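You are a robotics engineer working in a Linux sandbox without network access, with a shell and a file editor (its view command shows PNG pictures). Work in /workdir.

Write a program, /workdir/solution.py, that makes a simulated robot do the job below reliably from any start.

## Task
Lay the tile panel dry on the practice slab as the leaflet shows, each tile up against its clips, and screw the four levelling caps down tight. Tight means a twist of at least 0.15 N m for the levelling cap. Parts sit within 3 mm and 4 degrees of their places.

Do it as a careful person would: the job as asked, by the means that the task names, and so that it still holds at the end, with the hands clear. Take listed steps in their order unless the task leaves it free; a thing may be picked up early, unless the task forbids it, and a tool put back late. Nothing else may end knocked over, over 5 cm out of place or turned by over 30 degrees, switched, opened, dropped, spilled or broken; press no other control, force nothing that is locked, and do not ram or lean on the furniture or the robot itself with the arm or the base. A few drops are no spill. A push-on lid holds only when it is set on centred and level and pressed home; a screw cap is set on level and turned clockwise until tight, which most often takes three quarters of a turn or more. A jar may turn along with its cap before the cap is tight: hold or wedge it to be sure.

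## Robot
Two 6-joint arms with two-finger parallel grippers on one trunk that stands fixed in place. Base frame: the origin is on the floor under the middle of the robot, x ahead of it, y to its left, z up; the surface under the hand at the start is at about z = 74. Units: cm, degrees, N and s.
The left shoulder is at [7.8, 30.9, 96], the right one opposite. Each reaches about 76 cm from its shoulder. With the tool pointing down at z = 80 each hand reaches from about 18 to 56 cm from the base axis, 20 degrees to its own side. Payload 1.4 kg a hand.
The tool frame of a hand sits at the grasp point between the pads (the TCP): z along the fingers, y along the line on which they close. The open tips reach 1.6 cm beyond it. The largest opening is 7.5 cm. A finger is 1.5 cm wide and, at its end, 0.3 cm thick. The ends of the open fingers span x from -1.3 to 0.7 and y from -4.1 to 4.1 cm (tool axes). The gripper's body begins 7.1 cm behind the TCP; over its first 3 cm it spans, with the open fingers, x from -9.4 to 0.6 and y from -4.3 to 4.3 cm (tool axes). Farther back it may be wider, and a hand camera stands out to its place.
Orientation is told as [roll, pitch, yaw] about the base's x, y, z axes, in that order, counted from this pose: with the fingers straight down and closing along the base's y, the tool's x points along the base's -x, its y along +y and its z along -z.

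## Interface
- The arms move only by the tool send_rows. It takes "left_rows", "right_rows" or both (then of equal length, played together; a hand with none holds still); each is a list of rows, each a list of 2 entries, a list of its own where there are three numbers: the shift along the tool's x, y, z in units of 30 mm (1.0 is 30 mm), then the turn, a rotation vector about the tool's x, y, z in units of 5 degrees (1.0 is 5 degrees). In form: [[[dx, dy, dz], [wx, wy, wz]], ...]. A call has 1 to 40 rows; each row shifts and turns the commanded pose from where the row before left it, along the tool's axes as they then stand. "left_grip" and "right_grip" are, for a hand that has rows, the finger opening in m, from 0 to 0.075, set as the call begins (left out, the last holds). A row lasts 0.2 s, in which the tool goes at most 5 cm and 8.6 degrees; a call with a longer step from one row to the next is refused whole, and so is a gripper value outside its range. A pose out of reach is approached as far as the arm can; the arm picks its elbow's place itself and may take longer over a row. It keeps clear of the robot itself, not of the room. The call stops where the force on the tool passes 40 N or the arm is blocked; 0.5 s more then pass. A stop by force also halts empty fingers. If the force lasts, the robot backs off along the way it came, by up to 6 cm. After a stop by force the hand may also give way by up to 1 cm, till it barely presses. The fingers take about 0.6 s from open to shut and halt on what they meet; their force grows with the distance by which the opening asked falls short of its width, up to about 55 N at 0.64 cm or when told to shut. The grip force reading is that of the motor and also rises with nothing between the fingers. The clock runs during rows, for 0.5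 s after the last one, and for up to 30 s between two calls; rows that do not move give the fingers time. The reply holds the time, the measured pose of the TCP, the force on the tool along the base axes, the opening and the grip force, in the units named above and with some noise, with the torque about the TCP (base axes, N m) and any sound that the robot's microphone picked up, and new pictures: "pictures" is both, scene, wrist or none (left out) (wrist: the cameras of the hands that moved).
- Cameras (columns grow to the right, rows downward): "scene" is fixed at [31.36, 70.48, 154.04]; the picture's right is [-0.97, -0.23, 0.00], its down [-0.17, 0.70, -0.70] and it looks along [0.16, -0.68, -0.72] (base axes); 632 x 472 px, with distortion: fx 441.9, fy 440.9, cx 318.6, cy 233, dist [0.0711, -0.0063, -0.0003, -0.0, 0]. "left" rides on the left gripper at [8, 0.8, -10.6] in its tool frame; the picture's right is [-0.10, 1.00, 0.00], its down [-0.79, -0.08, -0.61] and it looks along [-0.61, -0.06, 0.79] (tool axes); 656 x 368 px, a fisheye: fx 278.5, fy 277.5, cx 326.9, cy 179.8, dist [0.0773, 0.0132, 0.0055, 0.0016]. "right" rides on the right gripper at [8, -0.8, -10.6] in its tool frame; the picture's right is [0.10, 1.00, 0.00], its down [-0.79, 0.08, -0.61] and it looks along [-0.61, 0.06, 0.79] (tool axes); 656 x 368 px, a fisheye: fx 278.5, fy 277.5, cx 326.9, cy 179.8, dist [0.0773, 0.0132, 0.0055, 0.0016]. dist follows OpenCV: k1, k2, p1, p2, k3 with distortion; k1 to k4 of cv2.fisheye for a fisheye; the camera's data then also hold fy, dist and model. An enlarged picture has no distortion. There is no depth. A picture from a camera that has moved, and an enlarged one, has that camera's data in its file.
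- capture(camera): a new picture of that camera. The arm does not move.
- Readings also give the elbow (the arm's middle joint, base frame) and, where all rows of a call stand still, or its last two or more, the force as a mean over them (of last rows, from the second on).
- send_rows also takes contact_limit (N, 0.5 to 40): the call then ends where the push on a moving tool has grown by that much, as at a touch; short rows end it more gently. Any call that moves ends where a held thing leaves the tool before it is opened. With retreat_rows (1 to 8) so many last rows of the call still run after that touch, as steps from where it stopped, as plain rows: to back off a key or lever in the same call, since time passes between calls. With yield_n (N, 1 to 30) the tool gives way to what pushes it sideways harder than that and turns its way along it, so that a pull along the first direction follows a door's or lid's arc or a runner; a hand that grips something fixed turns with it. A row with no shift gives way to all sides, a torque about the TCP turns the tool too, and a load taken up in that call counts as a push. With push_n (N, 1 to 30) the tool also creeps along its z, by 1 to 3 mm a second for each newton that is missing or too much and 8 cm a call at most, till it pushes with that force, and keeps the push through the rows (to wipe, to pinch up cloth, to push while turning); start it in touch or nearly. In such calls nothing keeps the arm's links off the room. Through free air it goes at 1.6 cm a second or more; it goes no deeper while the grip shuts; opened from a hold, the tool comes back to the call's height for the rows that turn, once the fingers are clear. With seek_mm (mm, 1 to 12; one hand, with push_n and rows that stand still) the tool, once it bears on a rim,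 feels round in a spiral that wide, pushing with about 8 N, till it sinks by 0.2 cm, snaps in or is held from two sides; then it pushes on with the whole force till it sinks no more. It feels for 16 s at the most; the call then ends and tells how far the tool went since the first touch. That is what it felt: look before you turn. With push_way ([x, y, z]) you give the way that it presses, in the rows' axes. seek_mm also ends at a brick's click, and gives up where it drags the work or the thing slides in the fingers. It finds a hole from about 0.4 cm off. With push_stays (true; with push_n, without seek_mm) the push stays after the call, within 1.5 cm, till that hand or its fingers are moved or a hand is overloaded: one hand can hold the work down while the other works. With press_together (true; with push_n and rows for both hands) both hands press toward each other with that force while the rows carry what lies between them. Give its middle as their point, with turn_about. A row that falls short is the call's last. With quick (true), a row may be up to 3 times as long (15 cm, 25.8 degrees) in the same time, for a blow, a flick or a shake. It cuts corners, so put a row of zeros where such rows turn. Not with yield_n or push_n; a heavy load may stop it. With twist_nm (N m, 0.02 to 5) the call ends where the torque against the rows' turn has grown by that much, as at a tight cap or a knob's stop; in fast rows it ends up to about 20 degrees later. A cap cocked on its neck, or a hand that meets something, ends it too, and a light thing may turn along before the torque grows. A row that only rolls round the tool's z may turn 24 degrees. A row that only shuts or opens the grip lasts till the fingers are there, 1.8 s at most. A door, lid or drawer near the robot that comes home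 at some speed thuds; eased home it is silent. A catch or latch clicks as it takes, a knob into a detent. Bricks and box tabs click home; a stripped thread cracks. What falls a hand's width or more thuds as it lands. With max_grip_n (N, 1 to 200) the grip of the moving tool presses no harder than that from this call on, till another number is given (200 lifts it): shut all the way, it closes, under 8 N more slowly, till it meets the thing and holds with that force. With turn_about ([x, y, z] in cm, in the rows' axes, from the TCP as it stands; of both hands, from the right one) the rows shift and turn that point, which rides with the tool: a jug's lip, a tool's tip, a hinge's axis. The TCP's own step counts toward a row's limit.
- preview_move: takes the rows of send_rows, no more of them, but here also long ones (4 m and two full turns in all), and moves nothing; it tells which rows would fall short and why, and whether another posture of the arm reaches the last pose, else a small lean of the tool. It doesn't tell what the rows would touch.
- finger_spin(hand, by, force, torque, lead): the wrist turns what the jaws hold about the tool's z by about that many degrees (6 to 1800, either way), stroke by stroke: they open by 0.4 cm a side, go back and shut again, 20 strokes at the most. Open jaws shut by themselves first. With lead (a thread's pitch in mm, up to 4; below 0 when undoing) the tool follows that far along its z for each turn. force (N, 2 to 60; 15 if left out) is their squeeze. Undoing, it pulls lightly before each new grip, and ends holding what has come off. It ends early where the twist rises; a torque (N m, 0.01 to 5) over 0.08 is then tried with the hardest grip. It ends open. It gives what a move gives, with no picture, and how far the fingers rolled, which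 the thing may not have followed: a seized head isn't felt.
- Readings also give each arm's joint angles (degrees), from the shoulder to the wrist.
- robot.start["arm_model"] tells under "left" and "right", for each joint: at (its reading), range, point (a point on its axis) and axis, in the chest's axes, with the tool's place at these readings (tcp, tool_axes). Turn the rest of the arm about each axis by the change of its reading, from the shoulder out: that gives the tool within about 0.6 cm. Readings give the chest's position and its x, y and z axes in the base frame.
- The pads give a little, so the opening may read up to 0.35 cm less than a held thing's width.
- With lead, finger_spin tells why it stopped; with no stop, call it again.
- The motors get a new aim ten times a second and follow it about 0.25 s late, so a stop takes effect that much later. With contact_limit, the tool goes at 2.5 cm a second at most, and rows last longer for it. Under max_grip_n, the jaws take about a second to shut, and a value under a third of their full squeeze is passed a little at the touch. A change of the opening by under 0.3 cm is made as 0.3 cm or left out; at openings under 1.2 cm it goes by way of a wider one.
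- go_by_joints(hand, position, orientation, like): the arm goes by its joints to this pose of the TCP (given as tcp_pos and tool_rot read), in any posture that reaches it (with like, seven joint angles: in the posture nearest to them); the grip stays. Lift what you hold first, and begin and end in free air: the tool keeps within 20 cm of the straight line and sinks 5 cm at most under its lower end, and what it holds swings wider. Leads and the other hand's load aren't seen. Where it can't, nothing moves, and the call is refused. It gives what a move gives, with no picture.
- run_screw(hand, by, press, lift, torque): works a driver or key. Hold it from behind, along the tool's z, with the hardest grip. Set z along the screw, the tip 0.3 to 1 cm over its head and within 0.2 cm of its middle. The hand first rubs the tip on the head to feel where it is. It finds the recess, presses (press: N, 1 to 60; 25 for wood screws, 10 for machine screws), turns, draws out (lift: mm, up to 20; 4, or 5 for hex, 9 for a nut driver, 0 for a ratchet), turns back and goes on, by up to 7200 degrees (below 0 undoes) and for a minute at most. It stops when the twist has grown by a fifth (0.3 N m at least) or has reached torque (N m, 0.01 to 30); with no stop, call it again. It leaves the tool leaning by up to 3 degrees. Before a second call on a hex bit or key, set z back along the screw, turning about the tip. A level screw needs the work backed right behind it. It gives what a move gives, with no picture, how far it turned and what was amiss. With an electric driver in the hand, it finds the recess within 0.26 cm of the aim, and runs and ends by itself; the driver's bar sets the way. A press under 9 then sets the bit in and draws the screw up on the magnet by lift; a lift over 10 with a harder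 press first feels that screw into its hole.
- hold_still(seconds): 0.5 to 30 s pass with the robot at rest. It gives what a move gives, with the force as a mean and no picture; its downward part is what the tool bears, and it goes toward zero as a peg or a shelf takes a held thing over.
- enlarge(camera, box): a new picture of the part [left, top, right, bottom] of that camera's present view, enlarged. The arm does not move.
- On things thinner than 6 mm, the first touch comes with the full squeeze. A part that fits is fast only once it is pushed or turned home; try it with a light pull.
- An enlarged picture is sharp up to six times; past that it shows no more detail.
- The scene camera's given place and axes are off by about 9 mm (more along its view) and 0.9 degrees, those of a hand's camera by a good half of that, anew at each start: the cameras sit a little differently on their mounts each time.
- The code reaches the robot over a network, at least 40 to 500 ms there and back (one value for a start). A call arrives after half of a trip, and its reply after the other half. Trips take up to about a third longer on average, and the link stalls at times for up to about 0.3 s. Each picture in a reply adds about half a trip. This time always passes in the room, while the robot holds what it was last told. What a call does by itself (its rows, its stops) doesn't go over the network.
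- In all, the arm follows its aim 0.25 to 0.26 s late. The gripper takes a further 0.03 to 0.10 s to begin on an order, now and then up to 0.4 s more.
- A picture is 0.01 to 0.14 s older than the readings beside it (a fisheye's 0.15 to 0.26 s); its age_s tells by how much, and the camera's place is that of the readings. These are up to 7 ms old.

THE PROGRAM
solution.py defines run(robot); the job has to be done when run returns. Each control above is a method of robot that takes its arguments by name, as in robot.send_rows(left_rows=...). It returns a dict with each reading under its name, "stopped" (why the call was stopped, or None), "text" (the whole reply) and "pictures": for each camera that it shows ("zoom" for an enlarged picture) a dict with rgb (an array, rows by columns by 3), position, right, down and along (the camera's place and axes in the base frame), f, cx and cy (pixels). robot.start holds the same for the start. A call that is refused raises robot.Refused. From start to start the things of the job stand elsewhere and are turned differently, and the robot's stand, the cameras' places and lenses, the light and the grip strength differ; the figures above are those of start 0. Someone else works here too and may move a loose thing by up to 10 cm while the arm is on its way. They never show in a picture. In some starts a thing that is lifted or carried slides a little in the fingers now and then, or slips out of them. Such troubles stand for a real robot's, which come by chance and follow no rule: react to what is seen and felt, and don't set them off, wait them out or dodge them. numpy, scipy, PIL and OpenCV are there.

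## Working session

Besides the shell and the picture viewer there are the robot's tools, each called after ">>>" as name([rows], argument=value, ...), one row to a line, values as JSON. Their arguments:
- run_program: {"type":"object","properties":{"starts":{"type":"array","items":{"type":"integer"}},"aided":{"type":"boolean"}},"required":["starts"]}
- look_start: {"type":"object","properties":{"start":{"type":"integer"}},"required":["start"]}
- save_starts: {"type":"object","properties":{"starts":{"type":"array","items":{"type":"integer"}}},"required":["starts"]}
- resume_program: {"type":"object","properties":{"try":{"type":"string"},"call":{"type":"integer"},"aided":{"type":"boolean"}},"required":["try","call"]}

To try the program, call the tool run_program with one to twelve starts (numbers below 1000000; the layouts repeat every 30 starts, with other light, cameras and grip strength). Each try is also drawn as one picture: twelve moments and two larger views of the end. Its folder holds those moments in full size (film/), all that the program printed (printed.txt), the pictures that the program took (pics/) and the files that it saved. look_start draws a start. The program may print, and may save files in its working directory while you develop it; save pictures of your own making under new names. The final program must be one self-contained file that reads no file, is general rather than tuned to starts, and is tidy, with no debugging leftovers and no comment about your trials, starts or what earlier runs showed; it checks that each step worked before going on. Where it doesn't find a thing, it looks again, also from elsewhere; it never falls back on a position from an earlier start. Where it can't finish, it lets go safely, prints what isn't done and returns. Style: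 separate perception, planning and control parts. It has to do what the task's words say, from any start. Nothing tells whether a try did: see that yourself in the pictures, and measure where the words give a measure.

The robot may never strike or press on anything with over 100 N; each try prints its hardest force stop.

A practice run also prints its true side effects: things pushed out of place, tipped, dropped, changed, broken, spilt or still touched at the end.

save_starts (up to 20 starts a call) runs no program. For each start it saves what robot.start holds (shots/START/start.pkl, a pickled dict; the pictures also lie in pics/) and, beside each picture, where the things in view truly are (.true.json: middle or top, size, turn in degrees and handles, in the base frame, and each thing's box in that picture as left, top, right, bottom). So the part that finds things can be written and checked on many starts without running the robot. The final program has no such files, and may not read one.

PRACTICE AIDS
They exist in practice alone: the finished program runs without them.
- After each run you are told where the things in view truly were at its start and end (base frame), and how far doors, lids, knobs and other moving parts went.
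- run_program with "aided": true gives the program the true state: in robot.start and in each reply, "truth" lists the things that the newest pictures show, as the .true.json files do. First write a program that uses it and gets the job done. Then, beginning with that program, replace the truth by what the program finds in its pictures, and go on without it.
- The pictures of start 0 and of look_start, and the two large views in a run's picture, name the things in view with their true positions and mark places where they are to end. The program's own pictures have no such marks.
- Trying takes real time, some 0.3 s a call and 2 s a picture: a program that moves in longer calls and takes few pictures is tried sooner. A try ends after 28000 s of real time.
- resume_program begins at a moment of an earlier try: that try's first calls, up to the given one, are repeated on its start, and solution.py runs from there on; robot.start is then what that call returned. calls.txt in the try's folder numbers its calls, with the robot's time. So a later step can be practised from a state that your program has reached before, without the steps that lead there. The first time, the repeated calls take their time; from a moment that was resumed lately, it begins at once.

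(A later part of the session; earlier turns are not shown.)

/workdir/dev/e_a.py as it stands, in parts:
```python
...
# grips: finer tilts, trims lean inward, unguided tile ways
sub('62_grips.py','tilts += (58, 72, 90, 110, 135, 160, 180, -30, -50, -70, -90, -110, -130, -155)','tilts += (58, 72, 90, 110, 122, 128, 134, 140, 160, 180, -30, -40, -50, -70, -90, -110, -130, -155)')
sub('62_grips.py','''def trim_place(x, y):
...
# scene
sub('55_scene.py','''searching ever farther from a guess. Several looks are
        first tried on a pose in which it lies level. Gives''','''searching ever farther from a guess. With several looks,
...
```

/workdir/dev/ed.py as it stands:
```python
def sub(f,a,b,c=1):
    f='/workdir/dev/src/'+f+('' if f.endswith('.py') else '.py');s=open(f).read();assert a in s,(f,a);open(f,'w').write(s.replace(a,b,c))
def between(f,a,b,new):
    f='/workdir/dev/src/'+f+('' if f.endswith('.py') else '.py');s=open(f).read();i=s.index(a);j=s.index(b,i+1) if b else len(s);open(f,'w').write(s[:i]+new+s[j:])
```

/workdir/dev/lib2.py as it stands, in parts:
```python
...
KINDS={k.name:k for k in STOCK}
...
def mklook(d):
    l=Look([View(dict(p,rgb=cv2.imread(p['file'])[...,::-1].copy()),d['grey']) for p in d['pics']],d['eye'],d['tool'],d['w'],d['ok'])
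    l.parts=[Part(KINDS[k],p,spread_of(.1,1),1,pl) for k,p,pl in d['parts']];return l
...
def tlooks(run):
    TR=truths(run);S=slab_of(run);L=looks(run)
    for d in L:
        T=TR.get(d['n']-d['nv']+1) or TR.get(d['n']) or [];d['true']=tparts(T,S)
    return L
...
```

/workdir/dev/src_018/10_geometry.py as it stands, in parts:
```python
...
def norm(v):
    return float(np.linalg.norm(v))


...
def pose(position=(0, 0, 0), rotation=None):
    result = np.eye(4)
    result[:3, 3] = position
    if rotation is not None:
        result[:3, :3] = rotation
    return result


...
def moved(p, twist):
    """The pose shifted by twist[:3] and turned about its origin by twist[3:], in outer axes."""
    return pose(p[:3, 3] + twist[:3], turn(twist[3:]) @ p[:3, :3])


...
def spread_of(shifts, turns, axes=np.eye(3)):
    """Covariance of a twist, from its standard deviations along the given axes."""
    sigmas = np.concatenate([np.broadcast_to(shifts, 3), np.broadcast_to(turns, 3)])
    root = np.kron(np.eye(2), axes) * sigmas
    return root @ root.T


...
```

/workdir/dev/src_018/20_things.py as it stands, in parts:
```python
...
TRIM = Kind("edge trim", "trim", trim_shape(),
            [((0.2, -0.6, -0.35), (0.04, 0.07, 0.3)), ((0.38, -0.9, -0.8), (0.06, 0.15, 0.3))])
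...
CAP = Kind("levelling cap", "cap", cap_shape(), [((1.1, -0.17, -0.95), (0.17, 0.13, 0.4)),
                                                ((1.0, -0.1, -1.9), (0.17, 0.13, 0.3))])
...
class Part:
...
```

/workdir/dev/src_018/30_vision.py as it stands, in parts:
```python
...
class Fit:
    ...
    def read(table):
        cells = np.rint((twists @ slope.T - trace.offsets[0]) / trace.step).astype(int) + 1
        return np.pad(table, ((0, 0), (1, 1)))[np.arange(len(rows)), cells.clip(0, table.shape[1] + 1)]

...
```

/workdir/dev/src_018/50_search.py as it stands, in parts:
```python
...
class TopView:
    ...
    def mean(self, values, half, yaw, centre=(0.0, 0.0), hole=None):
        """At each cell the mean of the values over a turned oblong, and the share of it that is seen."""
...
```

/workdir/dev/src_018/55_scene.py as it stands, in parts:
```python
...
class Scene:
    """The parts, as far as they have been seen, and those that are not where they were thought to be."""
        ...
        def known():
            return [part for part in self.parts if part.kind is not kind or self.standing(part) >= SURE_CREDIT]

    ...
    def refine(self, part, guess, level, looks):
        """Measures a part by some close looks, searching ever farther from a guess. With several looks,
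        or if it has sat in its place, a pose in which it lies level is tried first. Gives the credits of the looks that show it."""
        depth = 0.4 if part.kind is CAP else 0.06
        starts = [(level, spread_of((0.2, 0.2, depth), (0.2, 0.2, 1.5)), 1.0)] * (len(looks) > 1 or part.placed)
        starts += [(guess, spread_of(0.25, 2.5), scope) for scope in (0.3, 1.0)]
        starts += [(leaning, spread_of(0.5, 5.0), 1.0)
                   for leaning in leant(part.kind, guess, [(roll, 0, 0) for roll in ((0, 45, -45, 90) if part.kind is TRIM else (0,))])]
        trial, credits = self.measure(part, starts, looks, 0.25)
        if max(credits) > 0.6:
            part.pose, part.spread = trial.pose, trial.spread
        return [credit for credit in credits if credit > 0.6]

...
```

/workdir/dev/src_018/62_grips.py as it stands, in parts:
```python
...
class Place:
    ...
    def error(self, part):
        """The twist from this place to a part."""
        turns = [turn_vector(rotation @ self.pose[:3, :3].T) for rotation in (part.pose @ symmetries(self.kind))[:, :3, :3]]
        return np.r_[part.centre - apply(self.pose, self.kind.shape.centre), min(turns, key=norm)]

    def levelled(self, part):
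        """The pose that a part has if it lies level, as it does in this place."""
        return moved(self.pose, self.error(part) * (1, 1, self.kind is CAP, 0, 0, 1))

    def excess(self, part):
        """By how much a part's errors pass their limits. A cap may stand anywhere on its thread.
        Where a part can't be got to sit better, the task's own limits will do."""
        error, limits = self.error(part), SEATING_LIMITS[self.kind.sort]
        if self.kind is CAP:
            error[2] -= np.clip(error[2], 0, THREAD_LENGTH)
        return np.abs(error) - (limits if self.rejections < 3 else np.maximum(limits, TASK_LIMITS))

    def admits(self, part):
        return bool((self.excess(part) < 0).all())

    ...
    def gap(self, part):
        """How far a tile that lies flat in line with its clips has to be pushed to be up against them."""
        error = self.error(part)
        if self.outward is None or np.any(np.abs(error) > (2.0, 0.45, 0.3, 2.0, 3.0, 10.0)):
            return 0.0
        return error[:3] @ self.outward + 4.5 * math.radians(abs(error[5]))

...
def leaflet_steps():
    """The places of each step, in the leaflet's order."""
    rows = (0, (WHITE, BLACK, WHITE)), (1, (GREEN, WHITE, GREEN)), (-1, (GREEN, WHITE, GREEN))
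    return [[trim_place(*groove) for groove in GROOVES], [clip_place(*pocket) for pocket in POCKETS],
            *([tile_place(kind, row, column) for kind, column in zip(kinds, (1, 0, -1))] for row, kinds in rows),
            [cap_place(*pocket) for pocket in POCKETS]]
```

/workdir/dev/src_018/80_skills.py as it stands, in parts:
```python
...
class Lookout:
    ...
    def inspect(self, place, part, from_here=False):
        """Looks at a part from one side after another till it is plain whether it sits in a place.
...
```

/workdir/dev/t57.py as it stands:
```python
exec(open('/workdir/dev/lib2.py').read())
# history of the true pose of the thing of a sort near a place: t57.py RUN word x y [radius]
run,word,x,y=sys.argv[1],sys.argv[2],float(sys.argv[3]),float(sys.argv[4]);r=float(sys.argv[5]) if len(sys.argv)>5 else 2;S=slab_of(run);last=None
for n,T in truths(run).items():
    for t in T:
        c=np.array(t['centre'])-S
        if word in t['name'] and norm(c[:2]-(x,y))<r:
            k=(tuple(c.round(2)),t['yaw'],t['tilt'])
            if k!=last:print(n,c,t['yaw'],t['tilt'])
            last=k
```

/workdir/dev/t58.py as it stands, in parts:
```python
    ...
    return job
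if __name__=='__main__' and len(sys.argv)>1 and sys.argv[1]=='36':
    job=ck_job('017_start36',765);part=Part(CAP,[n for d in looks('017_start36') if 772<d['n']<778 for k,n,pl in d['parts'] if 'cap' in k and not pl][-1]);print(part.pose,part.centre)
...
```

```bash
cd /workdir/dev; sed -n 418,562p ../runs/018_start82/log.txt | cut -c1-150
```

```text
   #827 h 1.24 twist 0.08 Mz 0.09 w 2.59 [-0.13 -0.08 -0.11 -0.01 -0.32  0.22]
   #830 h 1.09 twist 0.08 met after 102.5 stopped in row 19 (right hand): the torque grew by the amoun
   #832 h 1.01 twist 0.21 Mz 0.10 w 2.57 [-0.35 -0.09 -0.24 -0.18  0.76  0.48]
   #834 h 1.01 twist 0.21 Mz 0.11 w 2.54 [ 0.05  0.    0.1  -0.24 -0.16  0.29]
   #836 h 1.01 twist 0.10 Mz 0.08 w 2.57 [0.06 0.11 0.08 0.08 0.02 0.99]
   #839 h 0.86 twist 0.10 Mz 0.08 w 2.57 [ 0.02 -0.   -0.09 -0.1  -0.24  0.58]
   #842 h 0.71 twist 0.10 met after 106.1 stopped in row 20 (right hand): the torque grew by the amoun
   #844 h 0.62 twist 0.21 Mz 0.12 w 2.56 [-0.27 -0.08 -0.33 -0.23  0.78  0.17]
   #846 h 0.62 twist 0.21 Mz 0.09 w 2.54 [-0.47 -0.22 -0.16 -0.52  1.23  0.03]
   #848 h 0.62 twist 0.14 Mz 0.11 w 2.57 [0.09 0.05 0.08 0.12 0.07 1.09]
   #851 h 0.47 twist 0.14 Mz 0.07 w 2.56 [ 0.01  0.01 -0.12 -0.1  -0.12  0.66]
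   #853 h 0.32 twist 0.14 Mz 0.12 w 2.56 [-0.23  0.03  0.38 -0.09 -0.14  0.68]
   #856 h 0.17 twist 0.14 met after 39.1 stopped in row 15 (right hand): the torque grew by the amoun
   #859 h 0.14 twist 0.21 met after 0.7 stopped in row 8 (right hand): the torque grew by the amount
   #865 inspect None [0.92] [-0.05 -0.09  0.23  0.05  0.02 -0.02] sd [0.03 0.05 0.09 0.25 0.23 1.45] True True
-- #865 t 2320 real 3762 cpu 95
#865 review the edge trim at y = -16
   #868 inspect -80 [0.86] [ 0.09 -0.    0.01  0.01  0.06 -0.01] sd [0.02 0.01 0.05 0.28 0.23 0.1 ] True True
   #871 inspect 0 [0.86 0.8 ] [ 0.08 -0.06  0.03  0.12  0.14  0.06] sd [0.03 0.01 0.04 0.34 0.28 0.08] True True
#871 review the green tile in the far row at y = -10
   #874 inspect -80 [0.87] [-0.03  0.22  0.15 -1.58 -0.11 -1.41] sd [0.02 0.02 0.08 0.52 1.25 0.19] True False
   #877 inspect 0 [0.76 0.67] [-0.01  0.24 -0.02  0.02  0.05 -1.42] sd [0.02 0.03 0.04 0.26 0.27 0.19] True True
#877 review the green tile in the near row at y = -10
   #880 inspect -80 [0.82] [-0.33  0.06  0.01 -0.06 -0.03  1.86] sd [0.01 0.02 0.05 0.26 0.28 0.14] False True
#880 loosen the cap at x = -3, y = -5
   #886 h 0.24 twist 0.84 Mz -0.12 w 2.52 [ 0.22 -0.38 -0.08  0.14 -0.11 -1.67]
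  #891 push 0.48 ('right', '[-9.5 -9.4  1.9] yaw-0 t27 r0', np.float64(0.5))
   at 0 [-0.15 -0.02 -0.04 -0.02  0.13 -0.01]
   pushed 1.0 [ 0.18 -0.07  0.14 -0.1  -0.38 -0.04]
   #901 inspect None [0.64] [-0.06 -0.11  0.07 -0.03 -0.25  0.21] sd [0.05 0.01 0.04 0.25 0.2  0.36] True True
   #904 inspect -80 [0.64 0.96] [-0.02 -0.09  0.08 -0.02 -0.28  0.19] sd [0.01 0.02 0.03 0.26 0.28 0.12] True True
#904 review the white tile in the far row at y = 0
   #907 inspect -80 [0.92] [ 0.04  0.15  0.03  0.02 -0.01  0.6 ] sd [0.02 0.06 0.05 0.27 0.28 0.26] True True
#907 review the white tile in the near row at y = 0
   #910 inspect -80 [0.95] [-0.16  0.04  0.04  0.11  0.01  0.16] sd [0.01 0.02 0.05 0.25 0.27 0.12] True True
#910 review the green tile in the far row at y = 10
   #914 inspect -80 [0.94] [-0.01  0.14  0.21  0.17  0.24  1.02] sd [0.04 0.09 0.09 0.4  0.48 0.41] True False
   #917 inspect 0 [0.94] [-0.01  0.14  0.21  0.17  0.24  1.02] sd [0.04 0.09 0.09 0.4  0.48 0.41] True False
   #920 inspect -45 [0.72 0.92] [0.05 0.21 0.08 0.1  0.01 0.99] sd [0.03 0.04 0.04 0.27 0.26 0.27] True True
#920 review the green tile in the near row at y = 10
   #923 inspect -80 [0.81] [-0.15  0.29  0.08 -0.03 -0.04  0.19] sd [0.01 0.03 0.05 0.27 0.28 0.18] False False
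   #926 inspect 0 [0.89] [-0.17 -0.01  0.21 -0.3   0.09  0.38] sd [0.01 0.04 0.08 0.42 0.55 0.15] True False
   #929 inspect -45 [0.89] [-0.17 -0.01  0.21 -0.3   0.09  0.38] sd [0.01 0.04 0.08 0.42 0.55 0.15] True False
   #932 inspect 40 [0.89] [-0.17 -0.01  0.21 -0.3   0.09  0.38] sd [0.01 0.04 0.08 0.42 0.55 0.15] True False
#932 review the edge trim at y = 16
   #937 inspect -80 [0.99] [ 0.06  0.08  0.06 -0.86 -0.07  0.03] sd [0.02 0.02 0.04 1.21 0.49 0.16] True True
   #940 inspect 0 [0.99 0.84] [ 0.06  0.04  0.05 -1.42 -0.14 -0.03] sd [0.02 0.01 0.04 0.95 0.35 0.08] True True
-- #940 t 2484 real 3945 cpu 101
#940 review the green tile in the far row at y = 10
   #943 inspect -80 [0.97] [ 0.05 -0.03  0.05  0.08 -0.03  0.93] sd [0.02 0.03 0.05 0.21 0.27 0.18] True True
#943 review the green tile in the near row at y = 10
   #946 inspect -80 [0.82] [-0.1   0.    0.02  0.17 -0.06  0.24] sd [0.01 0.02 0.05 0.25 0.28 0.14] True True
#946 review the white tile in the far row at y = 0
   #949 inspect -80 [0.89] [ 0.06  0.01  0.02 -0.02 -0.01  0.57] sd [0.03 0.06 0.05 0.22 0.27 0.37] True True
#949 review the white tile in the near row at y = 0
   #952 inspect -80 [0.95] [-0.07  0.06 -0.   -0.07  0.    0.34] sd [0.02 0.05 0.05 0.24 0.27 0.22] True True
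#952 review the green tile in the far row at y = -10
   #957 inspect -80 [0.96] [ 0.03  0.22  0.01 -0.18 -0.01 -1.02] sd [0.01 0.01 0.05 0.25 0.28 0.17] True True
#957 review the green tile in the near row at y = -10
   #960 inspect -80 [0.98] [ 0.   -0.05  0.07 -0.08 -0.03  0.22] sd [0.01 0.03 0.05 0.26 0.28 0.14] True True
-- #960 t 2523 real 3971 cpu 102
#960 tighten the cap at x = -3, y = -5: right 180 [-2.7 -5.2  4.2] yaw140 t-0 r0 cost 0.9 h 0.24
   #968 h 0.24 twist 0.08 met after 172.5 stopped in row 10 (right hand): the torque grew by the amoun
   #971 h 0.10 twist 0.21 met after 1.0 stopped in row 8 (right hand): the torque grew by the amount
   #977 inspect None [0.96] [-0.06 -0.09  0.29  0.03  0.04  0.08] sd [0.02 0.04 0.1  0.25 0.22 1.49] True True
-- #977 t 2570 real 4028 cpu 103
#977 review the edge trim at y = -16
   #980 inspect -80 [0.95] [ 0.06  0.02  0.05  0.04  0.07 -0.05] sd [0.02 0.01 0.04 0.28 0.24 0.11] True True
   #983 inspect 0 [0.95 0.84] [ 0.05 -0.06  0.06  0.17  0.14  0.04] sd [0.03 0.01 0.04 0.34 0.29 0.08] True True
#983 review the green tile in the far row at y = -10
   #986 inspect -80 [0.85] [ 0.02  0.04 -0.02 -0.01  0.01 -1.06] sd [0.01 0.02 0.05 0.24 0.28 0.17] True True
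#986 review the green tile in the near row at y = -10
   #989 inspect -80 [0.97] [-0.07  0.01  0.18 -1.43 -0.16  0.31] sd [0.02 0.02 0.07 0.56 1.39 0.13] True False
   #992 inspect 0 [0.78 0.67] [-0.05 -0.03  0.1  -0.13  0.1   0.16] sd [0.01 0.01 0.04 0.28 0.27 0.14] True True
#992 review the white tile in the far row at y = 0
   #995 inspect -80 [0.93] [ 0.04  0.11  0.05  0.16 -0.01  0.52] sd [0.02 0.04 0.05 0.24 0.28 0.29] True True
#995 review the white tile in the near row at y = 0
   #998 inspect -80 [0.95] [-0.14  0.03  0.04  0.08  0.02  0.37] sd [0.01 0.02 0.05 0.25 0.27 0.14] True True
#998 review the green tile in the far row at y = 10
   #1001 inspect -80 [0.91] [ 0.08  0.25  0.05 -0.01 -0.02  1.  ] sd [0.03 0.05 0.06 0.28 0.28 0.24] True False
   #1005 inspect 0 [0.91] [ 0.08  0.25  0.05 -0.01 -0.02  1.  ] sd [0.03 0.05 0.06 0.28 0.28 0.24] True False
   #1008 inspect -45 [0.91 0.68] [ 0.07  0.28 -0.01  0.1  -0.09  0.96] sd [0.04 0.04 0.04 0.28 0.32 0.29] True False
   #1011 inspect 40 [0.91 0.68 0.83] [ 0.08  0.27  0.03  0.04 -0.12  0.99] sd [0.04 0.04 0.04 0.26 0.25 0.33] True False
#1011 review the green tile in the near row at y = 10
   #1014 inspect -80 [0.85] [-0.16  0.29  0.08 -0.02 -0.03  0.26] sd [0.01 0.03 0.06 0.27 0.28 0.16] False False
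   #1017 inspect 0 [0.85] [-0.16  0.29  0.08 -0.02 -0.03  0.26] sd [0.01 0.03 0.06 0.27 0.28 0.16] False False
   #1020 inspect -45 [0.85] [-0.16  0.29  0.08 -0.02 -0.03  0.26] sd [0.01 0.03 0.06 0.27 0.28 0.16] False False
   #1023 inspect 40 [0.72 0.74 0.85] [-0.23  0.19  0.25  0.08  0.81  0.4 ] sd [0.02 0.02 0.04 0.4  0.34 0.23] False False
#1023 loosen the cap at x = -3, y = 5
   #1029 h 0.23 twist 0.84 Mz -0.10 w 2.57 [-0.07  0.01  0.02 -0.33  0.09 -0.81]
  #1033 push 0.26 ('left', '[-9.3  9.4  1.9] yaw-0 t27 r0', np.float64(0.7))
   at 0 [ 0.16 -0.03  0.18  0.1  -0.13 -0.13]
   pushed 1.0 [ 0.18 -0.15  0.25 -0.37 -0.53 -0.  ]
   #1045 inspect None [0.75] [-0.07  0.04  0.05 -0.05 -0.12 -0.21] sd [0.04 0.01 0.03 0.23 0.19 0.3 ] True True
#1045 review the edge trim at y = 16
   #1048 inspect -80 [] [ 0.06  0.04  0.05 -1.42 -0.14 -0.03] sd [0.02 0.01 0.04 0.95 0.35 0.08] True True
   #1051 inspect 0 [0.91] [ 0.16  0.03 -0.02 -0.02  0.02 -0.09] sd [0.02 0.01 0.04 0.28 0.24 0.07] True True
   #1054 inspect -45 [0.91 1.  ] [ 0.1   0.06 -0.02 -0.02 -0.02  0.02] sd [0.02 0.01 0.03 0.34 0.22 0.09] True True
-- #1054 t 2735 real 4176 cpu 110
#1054 review the green tile in the far row at y = 10
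   #1057 inspect -80 [0.96] [ 0.05 -0.03  0.05  0.07 -0.02  0.97] sd [0.02 0.04 0.05 0.21 0.27 0.2 ] True True
#1057 review the green tile in the near row at y = 10
   #1060 inspect -80 [0.99] [ 0.03 -0.05  0.05  0.16 -0.07 -0.42] sd [0.01 0.02 0.05 0.24 0.28 0.13] True True
#1060 review the white tile in the far row at y = 0
   #1063 inspect -80 [0.91] [ 0.05  0.02  0.02 -0.02  0.    0.53] sd [0.03 0.06 0.05 0.21 0.27 0.37] True True
#1063 review the white tile in the near row at y = 0
   #1067 inspect -80 [0.99] [-0.07 -0.03 -0.    0.1  -0.03  0.52] sd [0.02 0.04 0.05 0.21 0.27 0.2 ] True True
#1067 review the green tile in the far row at y = -10
   #1072 inspect -80 [0.82] [ 0.04  0.25  0.01 -0.22 -0.01 -1.07] sd [0.01 0.02 0.05 0.25 0.28 0.19] True True
#1072 review the green tile in the near row at y = -10
   #1075 inspect -80 [0.94] [-0.06  0.01  0.18 -1.57  0.06  0.44] sd [0.02 0.02 0.08 0.59 1.39 0.13] True False
   #1078 inspect 0 [0.94 0.61] [-0.04 -0.02  0.16 -1.39  0.26  0.24] sd [0.02 0.01 0.04 0.42 0.53 0.17] True False
   #1081 inspect -45 [0.76 0.62 0.67] [-0.06 -0.03  0.13 -0.12 -0.11  0.36] sd [0.02 0.02 0.03 0.27 0.28 0.17] True True
-- #1081 t 2787 real 4218 cpu 112
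#1081 tighten the cap at x = -3, y = 5: right 180 [-2.6  5.1  4.2] yaw140 t10 r0 cost 1.0 h 0.23
   #1089 h 0.23 twist 0.08 met after 174.9 stopped in row 11 (right hand): the torque grew by the amoun
   #1092 h 0.09 twist 0.21 met after 0.2 stopped in row 5 (right hand): the torque grew by the amount
   #1098 inspect None [0.95] [-0.1  -0.07  0.26  0.02 -0.05  0.04] sd [0.02 0.05 0.09 0.25 0.22 1.49] True True
-- #1098 t 2834 real 4285 cpu 112
#1098 review the edge trim at y = -16
   #1101 inspect -80 [0.95] [ 0.06  0.01  0.04  0.05  0.04 -0.05] sd [0.02 0.01 0.04 0.28 0.24 0.1 ] True True
   #1104 inspect 0 [0.95 0.9 ] [ 0.05 -0.07  0.05  0.18  0.13  0.06] sd [0.03 0.01 0.04 0.34 0.28 0.08] True True
#1104 review the green tile in the far row at y = -10
   #1107 inspect -80 [0.94] [ 0.05  0.01 -0.02 -0.02  0.01 -0.98] sd [0.01 0.02 0.05 0.24 0.28 0.17] True True
#1107 review the green tile in the near row at y = -10
   #1110 inspect -80 [0.99] [-0.06  0.01  0.17 -1.39 -0.06  0.42] sd [0.02 0.02 0.07 0.58 1.32 0.13] True False
   #1113 inspect 0 [0.99] [-0.06  0.01  0.17 -1.39 -0.06  0.42] sd [0.02 0.02 0.07 0.58 1.32 0.13] True False
   #1116 inspect -45 [0.74 0.67 0.68] [-0.05 -0.04  0.13 -0.09 -0.02  0.34] sd [0.02 0.02 0.03 0.26 0.26 0.16] True True
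#1116 review the white tile in the far row at y = 0
   #1119 inspect -80 [0.93] [ 0.04  0.07  0.05  0.18 -0.01  0.58] sd [0.02 0.04 0.05 0.23 0.28 0.29] True True
#1119 review the white tile in the near row at y = 0
   #1122 inspect -80 [0.93] [-0.16  0.06  0.05  0.11  0.01  0.44] sd [0.01 0.02 0.05 0.25 0.27 0.14] True True
#1122 review the green tile in the far row at y = 10
   #1126 inspect -80 [0.97] [0.02 0.11 0.1  0.25 0.07 1.14] sd [0.02 0.05 0.05 0.21 0.25 0.22] True True
#1126 review the green tile in the near row at y = 10
   #1129 inspect -80 [0.91] [-0.    0.28  0.09 -0.01 -0.03 -0.36] sd [0.01 0.03 0.05 0.27 0.28 0.15] True False
   #1132 inspect 0 [0.91 0.78] [-0.03  0.27  0.09 -0.17 -0.21 -0.23] sd [0.03 0.04 0.04 0.27 0.26 0.2 ] True False
   #1135 inspect -45 [0.91 0.78] [-0.03  0.27  0.09 -0.17 -0.21 -0.23] sd [0.03 0.04 0.04 0.27 0.26 0.2 ] True False
   #1138 inspect 40 [0.91 0.78 0.71] [-0.01  0.27  0.12 -0.16 -0.25 -0.29] sd [0.03 0.04 0.04 0.32 0.28 0.22] True False
#1138 review the edge trim at y = 16
   #1143 inspect -80 [] [ 0.1   0.06 -0.02 -0.02 -0.02  0.02] sd [0.02 0.01 0.03 0.34 0.22 0.09] True True
   #1146 inspect 0 [0.87] [ 0.17  0.03 -0.02 -0.06 -0.   -0.21] sd [0.02 0.01 0.04 0.28 0.25 0.07] True True
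   #1149 inspect -45 [0.87 0.91] [ 0.16  0.06 -0.02 -0.05  0.09 -0.05] sd [0.03 0.01 0.04 0.34 0.27 0.1 ] True True
The panel is laid and its caps are tight.
END #1150 t 2943 real 4379 cpu 119
```

```bash
cd /workdir/dev; python3 t57.py 018_start82 green -5.4 10.4 | tail -5;python3 t57.py 018_start82 green 5.4 -10.4 | tail -4; python3 vw.py 018_start82 z 923 946 1129 957 986 1017
```

```text
886 [-5.4 10.4  0.5] -90.0 0
1029 [-5.5 10.4  0.5] -89.0 0
1039 [-5.4 10.4  0.5] -90.0 0
1040 [-5.3 10.3  0.5] -90.0 0
1087 [-5.3 10.4  0.5] -90.0 0
745 [  5.3 -10.4   0.5] 90.0 0
750 [  5.3 -10.4   0.5] 89.0 0
858 [  5.2 -10.5   0.5] 89.0 0
886 [  5.3 -10.4   0.5] 89.0 0
```

View /workdir/dev/view/a.png

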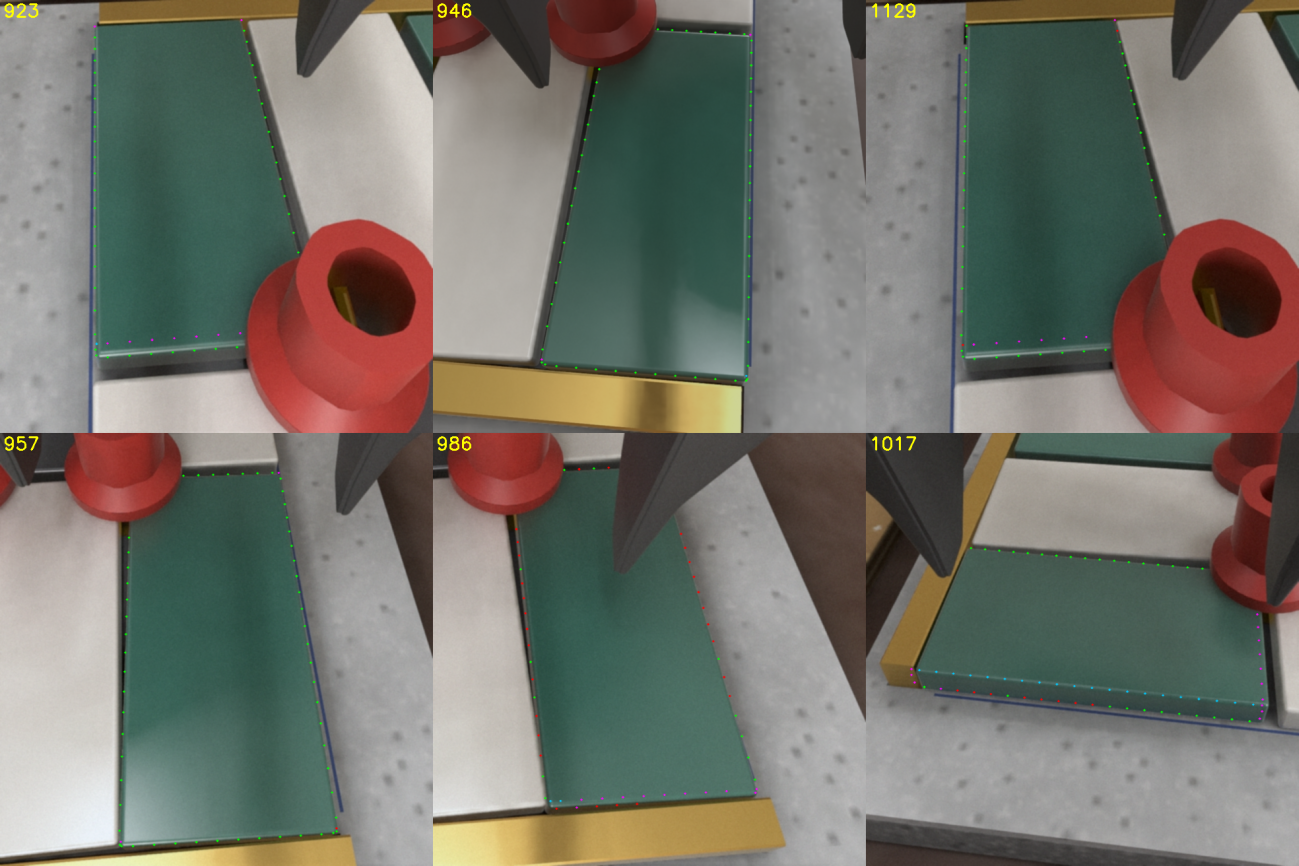

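```bash
cd /workdir/dev; ls ../runs | tr '\n' ' '; du -sh ../runs; cat > t65.py <<'E'
exec(open('/workdir/dev/lib2.py').read())
# gathers the inspections of runs: t65.py OUT RUNS
PL=[p for st in leaflet_steps() for p in st];out=[]
for run in sys.argv[2:]:
    run=os.path.basename(run);L=tlooks(run);cur=None;known={}
    for i,d in enumerate(L):
        for p in d['true']:
            for j,pl in enumerate(PL):
                if pl.kind is p.kind and norm(p.pose[:2,3]-pl.pose[:2,3])<2.5:known[j]=(d['n'],p.pose,p.tilt)
        r=[t for t in d['notes'] if t.get('tag')=='rest']
        if not r:
            if d['ok'] or any(t.get('tag')=='grip' for t in d['notes']):cur=None
            continue
        j=min(range(len(PL)),key=lambda j:norm(PL[j].pose-r[0]['place'])+100*(PL[j].kind.name!=r[0]['kind']))
        if cur is None or cur['place']!=j or d['n']-cur['looks'][-1]['n']>7 or len(cur['looks'])>=5:
            cur=dict(run=run,place=j,looks=[],true=known.get(j));out.append(cur)
        cur['looks'].append({k:v for k,v in d.items() if k!='true'})
        if known.get(j) and known[j][0]==d['n']:cur['true']=known[j]
pickle.dump(out,open(sys.argv[1],'wb'));print(len(out))
E
python3 t65.py /tmp/ins_a.pkl ../runs/018_* & python3 t65.py /tmp/ins_b.pkl ../runs/017_* ; wait
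```

```text
003_start2 004_start2 005_start11 005_start15 005_start2 005_start4 006_start15 006_start3 007_start0 007_start1 007_start10 007_start11 007_start2 007_start3 007_start4 007_start5 007_start6 007_start7 007_start8 007_start9 008_start11 008_start2 008_start4 009_start11 009_start2 009_start4 010_start24 011_start2 011_start24 011_start9 012_start0 012_start2 012_start24 013_start24 014_start24 015_start24 016_start1 016_start11 016_start12 016_start14 016_start16 016_start19 016_start26 016_start28 016_start3 016_start6 016_start8 016_start9 017_start30 017_start32 017_start34 017_start36 017_start37 017_start39 017_start40 017_start48 017_start49 017_start50 017_start55 017_start59 018_start60 018_start61 018_start65 018_start66 018_start67 018_start69 018_start73 018_start75 018_start77 018_start81 018_start82 018_start89 7.1G	../runs
642
790
```

```bash
cd /workdir/dev; cat > t66.py <<'E'
exec(open('/workdir/dev/lib2.py').read())
# replays inspections: t66.py IN OUT [step]
import io
class R_:
    n=0
    def note(s,**k):pass
REC=R_()
class Out(Exception):pass
class A:side=1
class L(Lookout):
    def __init__(s,looks):s.q=list(looks);s.scene=Scene();s.busy=[A()];s.used=0
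    def nearest_arm(s,p):return A()
    def view(s,*a,**k):
        if not s.q:raise Out()
        s.used+=1;return mklook(s.q.pop(0))
    look=view
def replay(c,v=False):
    PL=[p for st in leaflet_steps() for p in st];pl=PL[c['place']];h=L(c['looks'])
    P=h.scene.parts=[Part(KINDS[k],p,spread_of(.1,1),1,x) for k,p,x in c['looks'][0]['parts']]
    part=min((p for p in P if p.kind is pl.kind),key=lambda p:norm(p.pose[:3,3]-pl.pose[:3,3]));placed=part.placed
    try:
        with contextlib.redirect_stdout(sys.stdout if v else io.StringIO()):r=h.inspect(pl,part,True)
        done=True
    except Out:r,done=pl.admits(part),False
    tp=c['true'];te=None
    if tp:
        te=pl.error(Part(pl.kind,tp[1]));te[3]=min(tp[2]%180,180-tp[2]%180);te[4]=0
    return dict(run=c['run'],n=c['looks'][0]['n'],sort=pl.kind.sort,name=pl.name,placed=placed,r=r,done=done,used=h.used,have=len(c['looks']),err=pl.error(part),true=te,age=tp and c['looks'][0]['n']-tp[0],gap=pl.gap(part),outward=pl.outward is not None,credit=part.credit)
if __name__=='__main__':
    C=pickle.load(open(sys.argv[1],'rb'));t0=time.time()
    o=[replay(c) for c in C if len(sys.argv)<4 or leaflet_steps and any(w in ([p for st in leaflet_steps() for p in st][c['place']].name) for w in sys.argv[3:])]
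    pickle.dump(o,open(sys.argv[2],'wb'));print(len(o),time.time()-t0)
E
cat > t67.py <<'E'
import pickle,sys,numpy as np
np.set_printoptions(precision=2,suppress=True,linewidth=190)
R=sum((pickle.load(open(f'/tmp/{sys.argv[1]}_{x}.pkl','rb')) for x in 'ab'),[])
for sort in('trim','clip','tile','cap'):
    S=[r for r in R if r['sort']==sort and r['true'] is not None and (sort!='cap' or r['age']<=0)]
    if not S:continue
    def good(r):
        t=r['true'];return max(abs(t[0]),abs(t[1]))<.21 and (abs(t[2])<.16 or sort=='cap') and t[3]<2.5 and (abs(t[5])<3.5 or sort=='cap')
    def bad(r):
        t=r['true'];return max(abs(t[0]),abs(t[1]))>.32 or (abs(t[2])>.25 and sort!='cap') or t[3]>3.5
    G=[r for r in S if good(r)];B=[r for r in S if bad(r)]
    E=np.array([r['err']-r['true']*(1,1,1,0,0,1) for r in G])
    print(sort,'good',len(G),'looks %.2f'%np.mean([r['used'] for r in G]),'undecided',sum(not r['done'] for r in G),'rejected',sum(not r['r'] for r in G),'| bad',len(B),'accepted',sum(bool(r['r']) for r in B),'rms',np.sqrt((E**2).mean(0)))
    if len(sys.argv)>2:
        for r in G:
            if not r['r']:print('   FA',r['run'],r['n'],r['name'][4:],r['placed'],r['r'],r['done'],r['used'],r['err'],r['true'][:3])
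        for r in B:
            if r['r']:print('   MISS',r['run'],r['n'],r['name'][4:],r['placed'],r['done'],r['used'],r['err'],r['true'],r['age'])
E
export OMP_NUM_THREADS=1 OPENBLAS_NUM_THREADS=1; python3 t66.py /tmp/ins_a.pkl /tmp/base_a.pkl & python3 t66.py /tmp/ins_b.pkl /tmp/base_b.pkl; wait; python3 t67.py base v
```

```text
642 141.61903309822083
790 209.92194414138794
trim good 114 looks 2.04 undecided 1 rejected 4 | bad 25 accepted 2 rms [0.04 0.06 0.09 3.84 0.09 0.13]
   FA 018_start75 720 edge trim at y = 16 True False True 3 [  0.06  -0.22   0.01 -21.27  -0.03   0.24] [ 0.1  -0.1  -0.05]
   FA 018_start75 772 edge trim at y = 16 False False True 3 [  0.05  -0.22  -0.02 -20.13   0.07   0.25] [ 0.1  -0.1  -0.05]
   FA 018_start75 787 edge trim at y = 16 False False False 1 [  0.07  -0.27  -0.18 -19.15   0.05   0.23] [ 0.1  -0.1  -0.05]
   FA 018_start75 796 edge trim at y = 16 False False True 3 [  0.06  -0.22  -0.01 -20.31   0.06   0.24] [ 0.1  -0.1  -0.05]
   MISS 018_start66 310 edge trim at y = -16 False True 2 [ 0.06  0.05  0.   -0.05  0.24 -0.03] [0.1  0.1  0.05 4.   0.   0.  ] 6
   MISS 017_start59 1079 edge trim at y = -16 False True 2 [ 0.02  0.11  0.05  0.02 -0.08 -0.27] [ 0.   -0.1   0.05 18.    0.    0.  ] -12
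clip good 94 looks 1.15 undecided 0 rejected 0 | bad 3 accepted 2 rms [0.04 0.05 0.14 0.5  0.18 0.2 ]
   MISS 018_start66 377 clip at x = 3, y = -5 False True 2 [-0.06 -0.03  0.05 -0.07 -0.06 -0.52] [-0.28 -0.22  0.2   9.    0.   -0.  ] 6
   MISS 017_start36 148 clip at x = 3, y = 5 False True 1 [-0.05  0.01 -0.03 -0.8   0.21 -0.03] [-0.18 -0.38  0.4  15.    0.    1.  ] 6
tile good 801 looks 1.40 undecided 28 rejected 35 | bad 148 accepted 2 rms [0.06 0.09 0.09 0.24 0.59 0.32]
   FA 018_start66 907 white tile in the far row at y = 0 True False False 3 [ 0.46 -0.06  0.63  0.03  0.3   0.09] [0.09 0.   0.  ]
   FA 018_start75 686 white tile in the near row at y = 0 True False False 4 [-0.02 -0.33  0.04  0.06 -0.79  0.1 ] [0.01 0.1  0.  ]
   FA 018_start82 691 green tile in the far row at y = -10 True False True 1 [ 0.14  0.33  0.08 -0.04 -0.02 -1.02] [ 0.09 -0.04  0.  ]
   FA 018_start82 1014 green tile in the near row at y = 10 True False False 4 [-0.23  0.19  0.25  0.08  0.81  0.4 ] [-0.09  0.04  0.  ]
   FA 017_start30 1306 white tile in the far row at y = 0 True False False 3 [ 0.36 -0.03  0.74  0.87 -3.48  1.54] [0.09 0.   0.  ]
   FA 017_start36 665 black tile in the middle row at y = 0 True False True 4 [ 0.38 -0.01  0.07 -0.08 -0.07 -0.16] [0.1 0.  0. ]
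   FA 017_start36 697 black tile in the middle row at y = 0 False False True 3 [ 0.46 -0.01  0.07 -0.09  0.16 -0.24] [0.1 0.  0. ]
   FA 017_start36 713 black tile in the middle row at y = 0 False False True 4 [ 0.31  0.47  0.4  -1.11  0.78 -1.06] [0.1 0.  0. ]
   FA 017_start36 744 black tile in the middle row at y = 0 False False True 5 [ 0.34 -0.03  0.09 -0.1  -0.02 -0.32] [0.1 0.  0. ]
   FA 017_start36 759 black tile in the middle row at y = 0 False False False 1 [ 0.1   0.09  0.21 -0.07 -2.96 -0.15] [0.1 0.  0. ]
   FA 017_start36 779 black tile in the middle row at y = 0 True False False 4 [ 0.36 -0.34  0.06 -0.08 -0.03 -0.25] [0.1 0.  0. ]
   FA 017_start36 814 black tile in the middle row at y = 0 False False True 5 [ 0.1  -0.37  0.03 -0.05 -0.21 -0.49] [0.1 0.  0. ]
   FA 017_start36 856 black tile in the middle row at y = 0 False False True 5 [ 0.09 -0.35  0.05 -0.02  0.26 -0.3 ] [0.1 0.  0. ]
   FA 017_start36 887 black tile in the middle row at y = 0 False False True 5 [ 0.11 -0.15  0.22 -0.74 -3.22 -0.83] [0.1 0.  0. ]
   FA 017_start36 902 black tile in the middle row at y = 0 False False False 1 [ 0.22  0.02  0.08 -0.72 -3.63 -0.28] [0.1 0.  0. ]
   FA 017_start36 924 black tile in the middle row at y = 0 False False True 5 [ 0.1  -0.37  0.03 -0.08 -0.11 -0.59] [0.1 0.  0. ]
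   FA 017_start36 955 black tile in the middle row at y = 0 False False True 4 [ 0.12 -0.21  0.17 -0.76 -4.04 -0.82] [0.1 0.  0. ]
   FA 017_start36 970 black tile in the middle row at y = 0 False False False 1 [ 0.39 -0.43 -0.05 -1.16 -4.25 -0.89] [0.1 0.  0. ]
   FA 017_start48 937 black tile in the middle row at y = 0 True False False 4 [ 0.05 -0.31  0.65  0.17  5.44  0.39] [0. 0. 0.]
   FA 017_start48 976 black tile in the middle row at y = 0 False False True 5 [ 0.03 -0.35  0.1  -0.08 -0.07  0.28] [0. 0. 0.]
   FA 017_start48 992 black tile in the middle row at y = 0 False False False 3 [ 0.03 -0.32  0.05 -0.04 -0.08  0.29] [0. 0. 0.]
   FA 017_start48 1023 black tile in the middle row at y = 0 False False True 5 [ 0.03 -0.39  0.12 -0.08 -0.13  0.31] [0. 0. 0.]
   FA 017_start48 1038 black tile in the middle row at y = 0 False False True 3 [ 0.18 -0.29  0.47 -0.21  4.49  0.46] [0. 0. 0.]
   FA 017_start48 1054 black tile in the middle row at y = 0 False False True 3 [ 0.05 -0.38  0.07 -0.11 -0.14  0.31] [0. 0. 0.]
   FA 017_start48 1069 black tile in the middle row at y = 0 False False False 1 [ 0.33 -0.14  0.22  0.25  2.56  0.83] [0. 0. 0.]
   FA 017_start48 1094 black tile in the middle row at y = 0 False False True 4 [ 0.02 -0.41  0.08 -0.04 -0.09  0.32] [0. 0. 0.]
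   FA 017_start48 1109 black tile in the middle row at y = 0 False False True 3 [ 0.19 -0.3   0.44 -0.26  4.38  0.41] [0. 0. 0.]
   FA 017_start48 1125 black tile in the middle row at y = 0 False False True 3 [ 0.03 -0.4   0.1  -0.11 -0.12  0.3 ] [0. 0. 0.]
   FA 017_start48 1140 black tile in the middle row at y = 0 False False False 1 [ 0.3  -0.15  0.25  0.12  2.64  0.77] [0. 0. 0.]
   FA 017_start48 1162 black tile in the middle row at y = 0 False False True 5 [ 0.03 -0.36  0.09 -0.09 -0.12  0.34] [0. 0. 0.]
   FA 017_start48 1178 black tile in the middle row at y = 0 False False False 2 [ 0.2  -0.32  0.43 -0.05  4.34  0.42] [0. 0. 0.]
   FA 017_start50 832 black tile in the middle row at y = 0 True False True 4 [ 0.03 -0.06  0.81 -0.78  6.25  0.2 ] [0. 0. 0.]
   FA 017_start55 908 green tile in the near row at y = -10 True False False 4 [-0.27  0.06  0.17 -0.76 -1.56  1.18] [-0.19 -0.04  0.  ]
   FA 017_start55 947 black tile in the middle row at y = 0 True False False 4 [ 0.38 -0.    0.2  -0.33  0.99  0.23] [0. 0. 0.]
   FA 017_start55 1068 black tile in the middle row at y = 0 True False False 4 [ 0.33 -0.01  0.22 -1.78  2.59 -0.48] [0. 0. 0.]
   MISS 018_start66 776 white tile in the near row at y = 0 False True 1 [ 0.    0.11  0.02  0.15 -0.48  0.18] [-0.49  0.1   0.    0.    0.    0.  ] 8
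   MISS 017_start59 852 white tile in the middle row at y = -10 True True 1 [ 0.08 -0.1   0.03 -0.05 -0.01  1.7 ] [ 0.   -0.14  0.3   1.    0.    2.  ] -6
cap good 54 looks 1.00 undecided 0 rejected 0 | bad 0 accepted 0 rms [0.09 0.1  0.2  0.21 0.35 3.03]
```

```bash
cd /workdir/dev; python3 - <<'E'
from ed import *
between('62_grips','    def levelled(self, part):','    def excess(','''    def levelled(self, part):
        """The pose that a part has if it lies level between the guides of this place, and its spread."""
        free = np.array([self.outward is not None, False, self.kind is CAP, False, False, self.kind is not TRIM])
        sigmas = np.where(free, (0.2, 0.2, 0.4, 0.2, 0.2, 1.5), (0.09, 0.08, 0.06, 0.2, 0.2, 0.4))
        return moved(self.pose, self.error(part) * free), spread_of(sigmas[:3], sigmas[3:])

''')
sub('55_scene','''        depth = 0.4 if part.kind is CAP else 0.06
        starts = [(level, spread_of((0.2, 0.2, depth), (0.2, 0.2, 1.5)), 1.0)] * (len(looks) > 1 or part.placed)
''','''        starts = [(*level, 1.0)] * (len(looks) > 1 or part.placed)
''')
E
export OMP_NUM_THREADS=1 OPENBLAS_NUM_THREADS=1; python3 t66.py /tmp/ins_a.pkl /tmp/v1_a.pkl & python3 t66.py /tmp/ins_b.pkl /tmp/v1_b.pkl; wait; python3 t67.py v1 v
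```

```text
642 122.44814276695251
790 174.03002524375916
trim good 114 looks 2.02 undecided 1 rejected 4 | bad 25 accepted 1 rms [0.05 0.06 0.09 3.82 0.1  0.13]
   FA 018_start75 720 edge trim at y = 16 True False True 3 [  0.06  -0.22   0.01 -21.27  -0.03   0.24] [ 0.1  -0.1  -0.05]
   FA 018_start75 772 edge trim at y = 16 False False True 3 [  0.05  -0.22  -0.02 -20.13   0.07   0.25] [ 0.1  -0.1  -0.05]
   FA 018_start75 787 edge trim at y = 16 False False False 1 [  0.07  -0.27  -0.18 -19.15   0.05   0.23] [ 0.1  -0.1  -0.05]
   FA 018_start75 796 edge trim at y = 16 False False True 3 [  0.06  -0.22  -0.01 -20.31   0.06   0.24] [ 0.1  -0.1  -0.05]
   MISS 018_start66 310 edge trim at y = -16 False True 2 [ 0.07  0.05  0.01 -0.06  0.27 -0.04] [0.1  0.1  0.05 4.   0.   0.  ] 6
clip good 94 looks 1.15 undecided 0 rejected 0 | bad 3 accepted 2 rms [0.04 0.05 0.14 0.5  0.18 0.2 ]
   MISS 018_start66 377 clip at x = 3, y = -5 False True 2 [-0.06 -0.03  0.05 -0.06 -0.05 -0.52] [-0.28 -0.22  0.2   9.    0.   -0.  ] 6
   MISS 017_start36 148 clip at x = 3, y = 5 False True 1 [-0.05  0.01 -0.03 -0.8   0.21 -0.03] [-0.18 -0.38  0.4  15.    0.    1.  ] 6
tile good 801 looks 1.31 undecided 29 rejected 18 | bad 148 accepted 2 rms [0.06 0.07 0.08 0.27 0.52 0.31]
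   FA 018_start65 887 green tile in the near row at y = -10 True False False 2 [-0.21  0.1   0.17 -1.78 -0.46  0.55] [-0.19  0.06  0.  ]
   FA 018_start65 907 green tile in the near row at y = 10 True False False 1 [-0.06  0.2   0.25  0.13 -0.31  0.34] [-0.09  0.14  0.  ]
   FA 018_start66 907 white tile in the far row at y = 0 True False False 3 [ 0.46 -0.06  0.63  0.03  0.3   0.09] [0.09 0.   0.  ]
   FA 017_start30 1306 white tile in the far row at y = 0 True False False 3 [ 0.36 -0.03  0.74  0.87 -3.48  1.54] [0.09 0.   0.  ]
   FA 017_start36 759 black tile in the middle row at y = 0 False False False 1 [ 0.1   0.09  0.21 -0.07 -2.96 -0.15] [0.1 0.  0. ]
   FA 017_start36 902 black tile in the middle row at y = 0 False False False 1 [ 0.22  0.02  0.08 -0.72 -3.63 -0.28] [0.1 0.  0. ]
   FA 017_start36 970 black tile in the middle row at y = 0 False False False 1 [ 0.39 -0.43 -0.05 -1.16 -4.25 -0.89] [0.1 0.  0. ]
   FA 017_start48 931 green tile in the near row at y = -10 True False False 2 [-0.14  0.07  0.13 -1.81  0.04  0.52] [-0.09  0.06  0.  ]
   FA 017_start48 937 black tile in the middle row at y = 0 True False False 4 [ 0.05 -0.31  0.65  0.17  5.44  0.39] [0. 0. 0.]
   FA 017_start48 992 black tile in the middle row at y = 0 False False False 3 [-0.06 -0.27  0.25 -0.08  1.38  0.37] [0. 0. 0.]
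   FA 017_start48 1038 black tile in the middle row at y = 0 False False True 3 [ 0.18 -0.29  0.47 -0.21  4.49  0.46] [0. 0. 0.]
   FA 017_start48 1069 black tile in the middle row at y = 0 False False False 1 [ 0.33 -0.14  0.22  0.25  2.56  0.83] [0. 0. 0.]
   FA 017_start48 1109 black tile in the middle row at y = 0 False False True 3 [ 0.19 -0.3   0.44 -0.26  4.38  0.41] [0. 0. 0.]
   FA 017_start48 1140 black tile in the middle row at y = 0 False False False 1 [ 0.3  -0.15  0.25  0.12  2.64  0.77] [0. 0. 0.]
   FA 017_start48 1178 black tile in the middle row at y = 0 False False False 2 [ 0.2  -0.32  0.43 -0.05  4.34  0.42] [0. 0. 0.]
   FA 017_start55 908 green tile in the near row at y = -10 True False False 4 [-0.27  0.06  0.17 -0.76 -1.56  1.18] [-0.19 -0.04  0.  ]
   FA 017_start55 947 black tile in the middle row at y = 0 True False False 4 [ 0.38 -0.    0.2  -0.33  0.99  0.23] [0. 0. 0.]
   FA 017_start55 1068 black tile in the middle row at y = 0 True False False 4 [ 0.33 -0.01  0.22 -1.78  2.59 -0.48] [0. 0. 0.]
   MISS 018_start66 776 white tile in the near row at y = 0 False True 1 [ 0.    0.11  0.02  0.15 -0.48  0.18] [-0.49  0.1   0.    0.    0.    0.  ] 8
   MISS 017_start59 852 white tile in the middle row at y = -10 True True 1 [ 0.08 -0.1   0.03 -0.03 -0.01  1.71] [ 0.   -0.14  0.3   1.    0.    2.  ] -6
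cap good 54 looks 1.00 undecided 0 rejected 0 | bad 0 accepted 0 rms [0.07 0.09 0.17 0.21 0.35 3.02]
```

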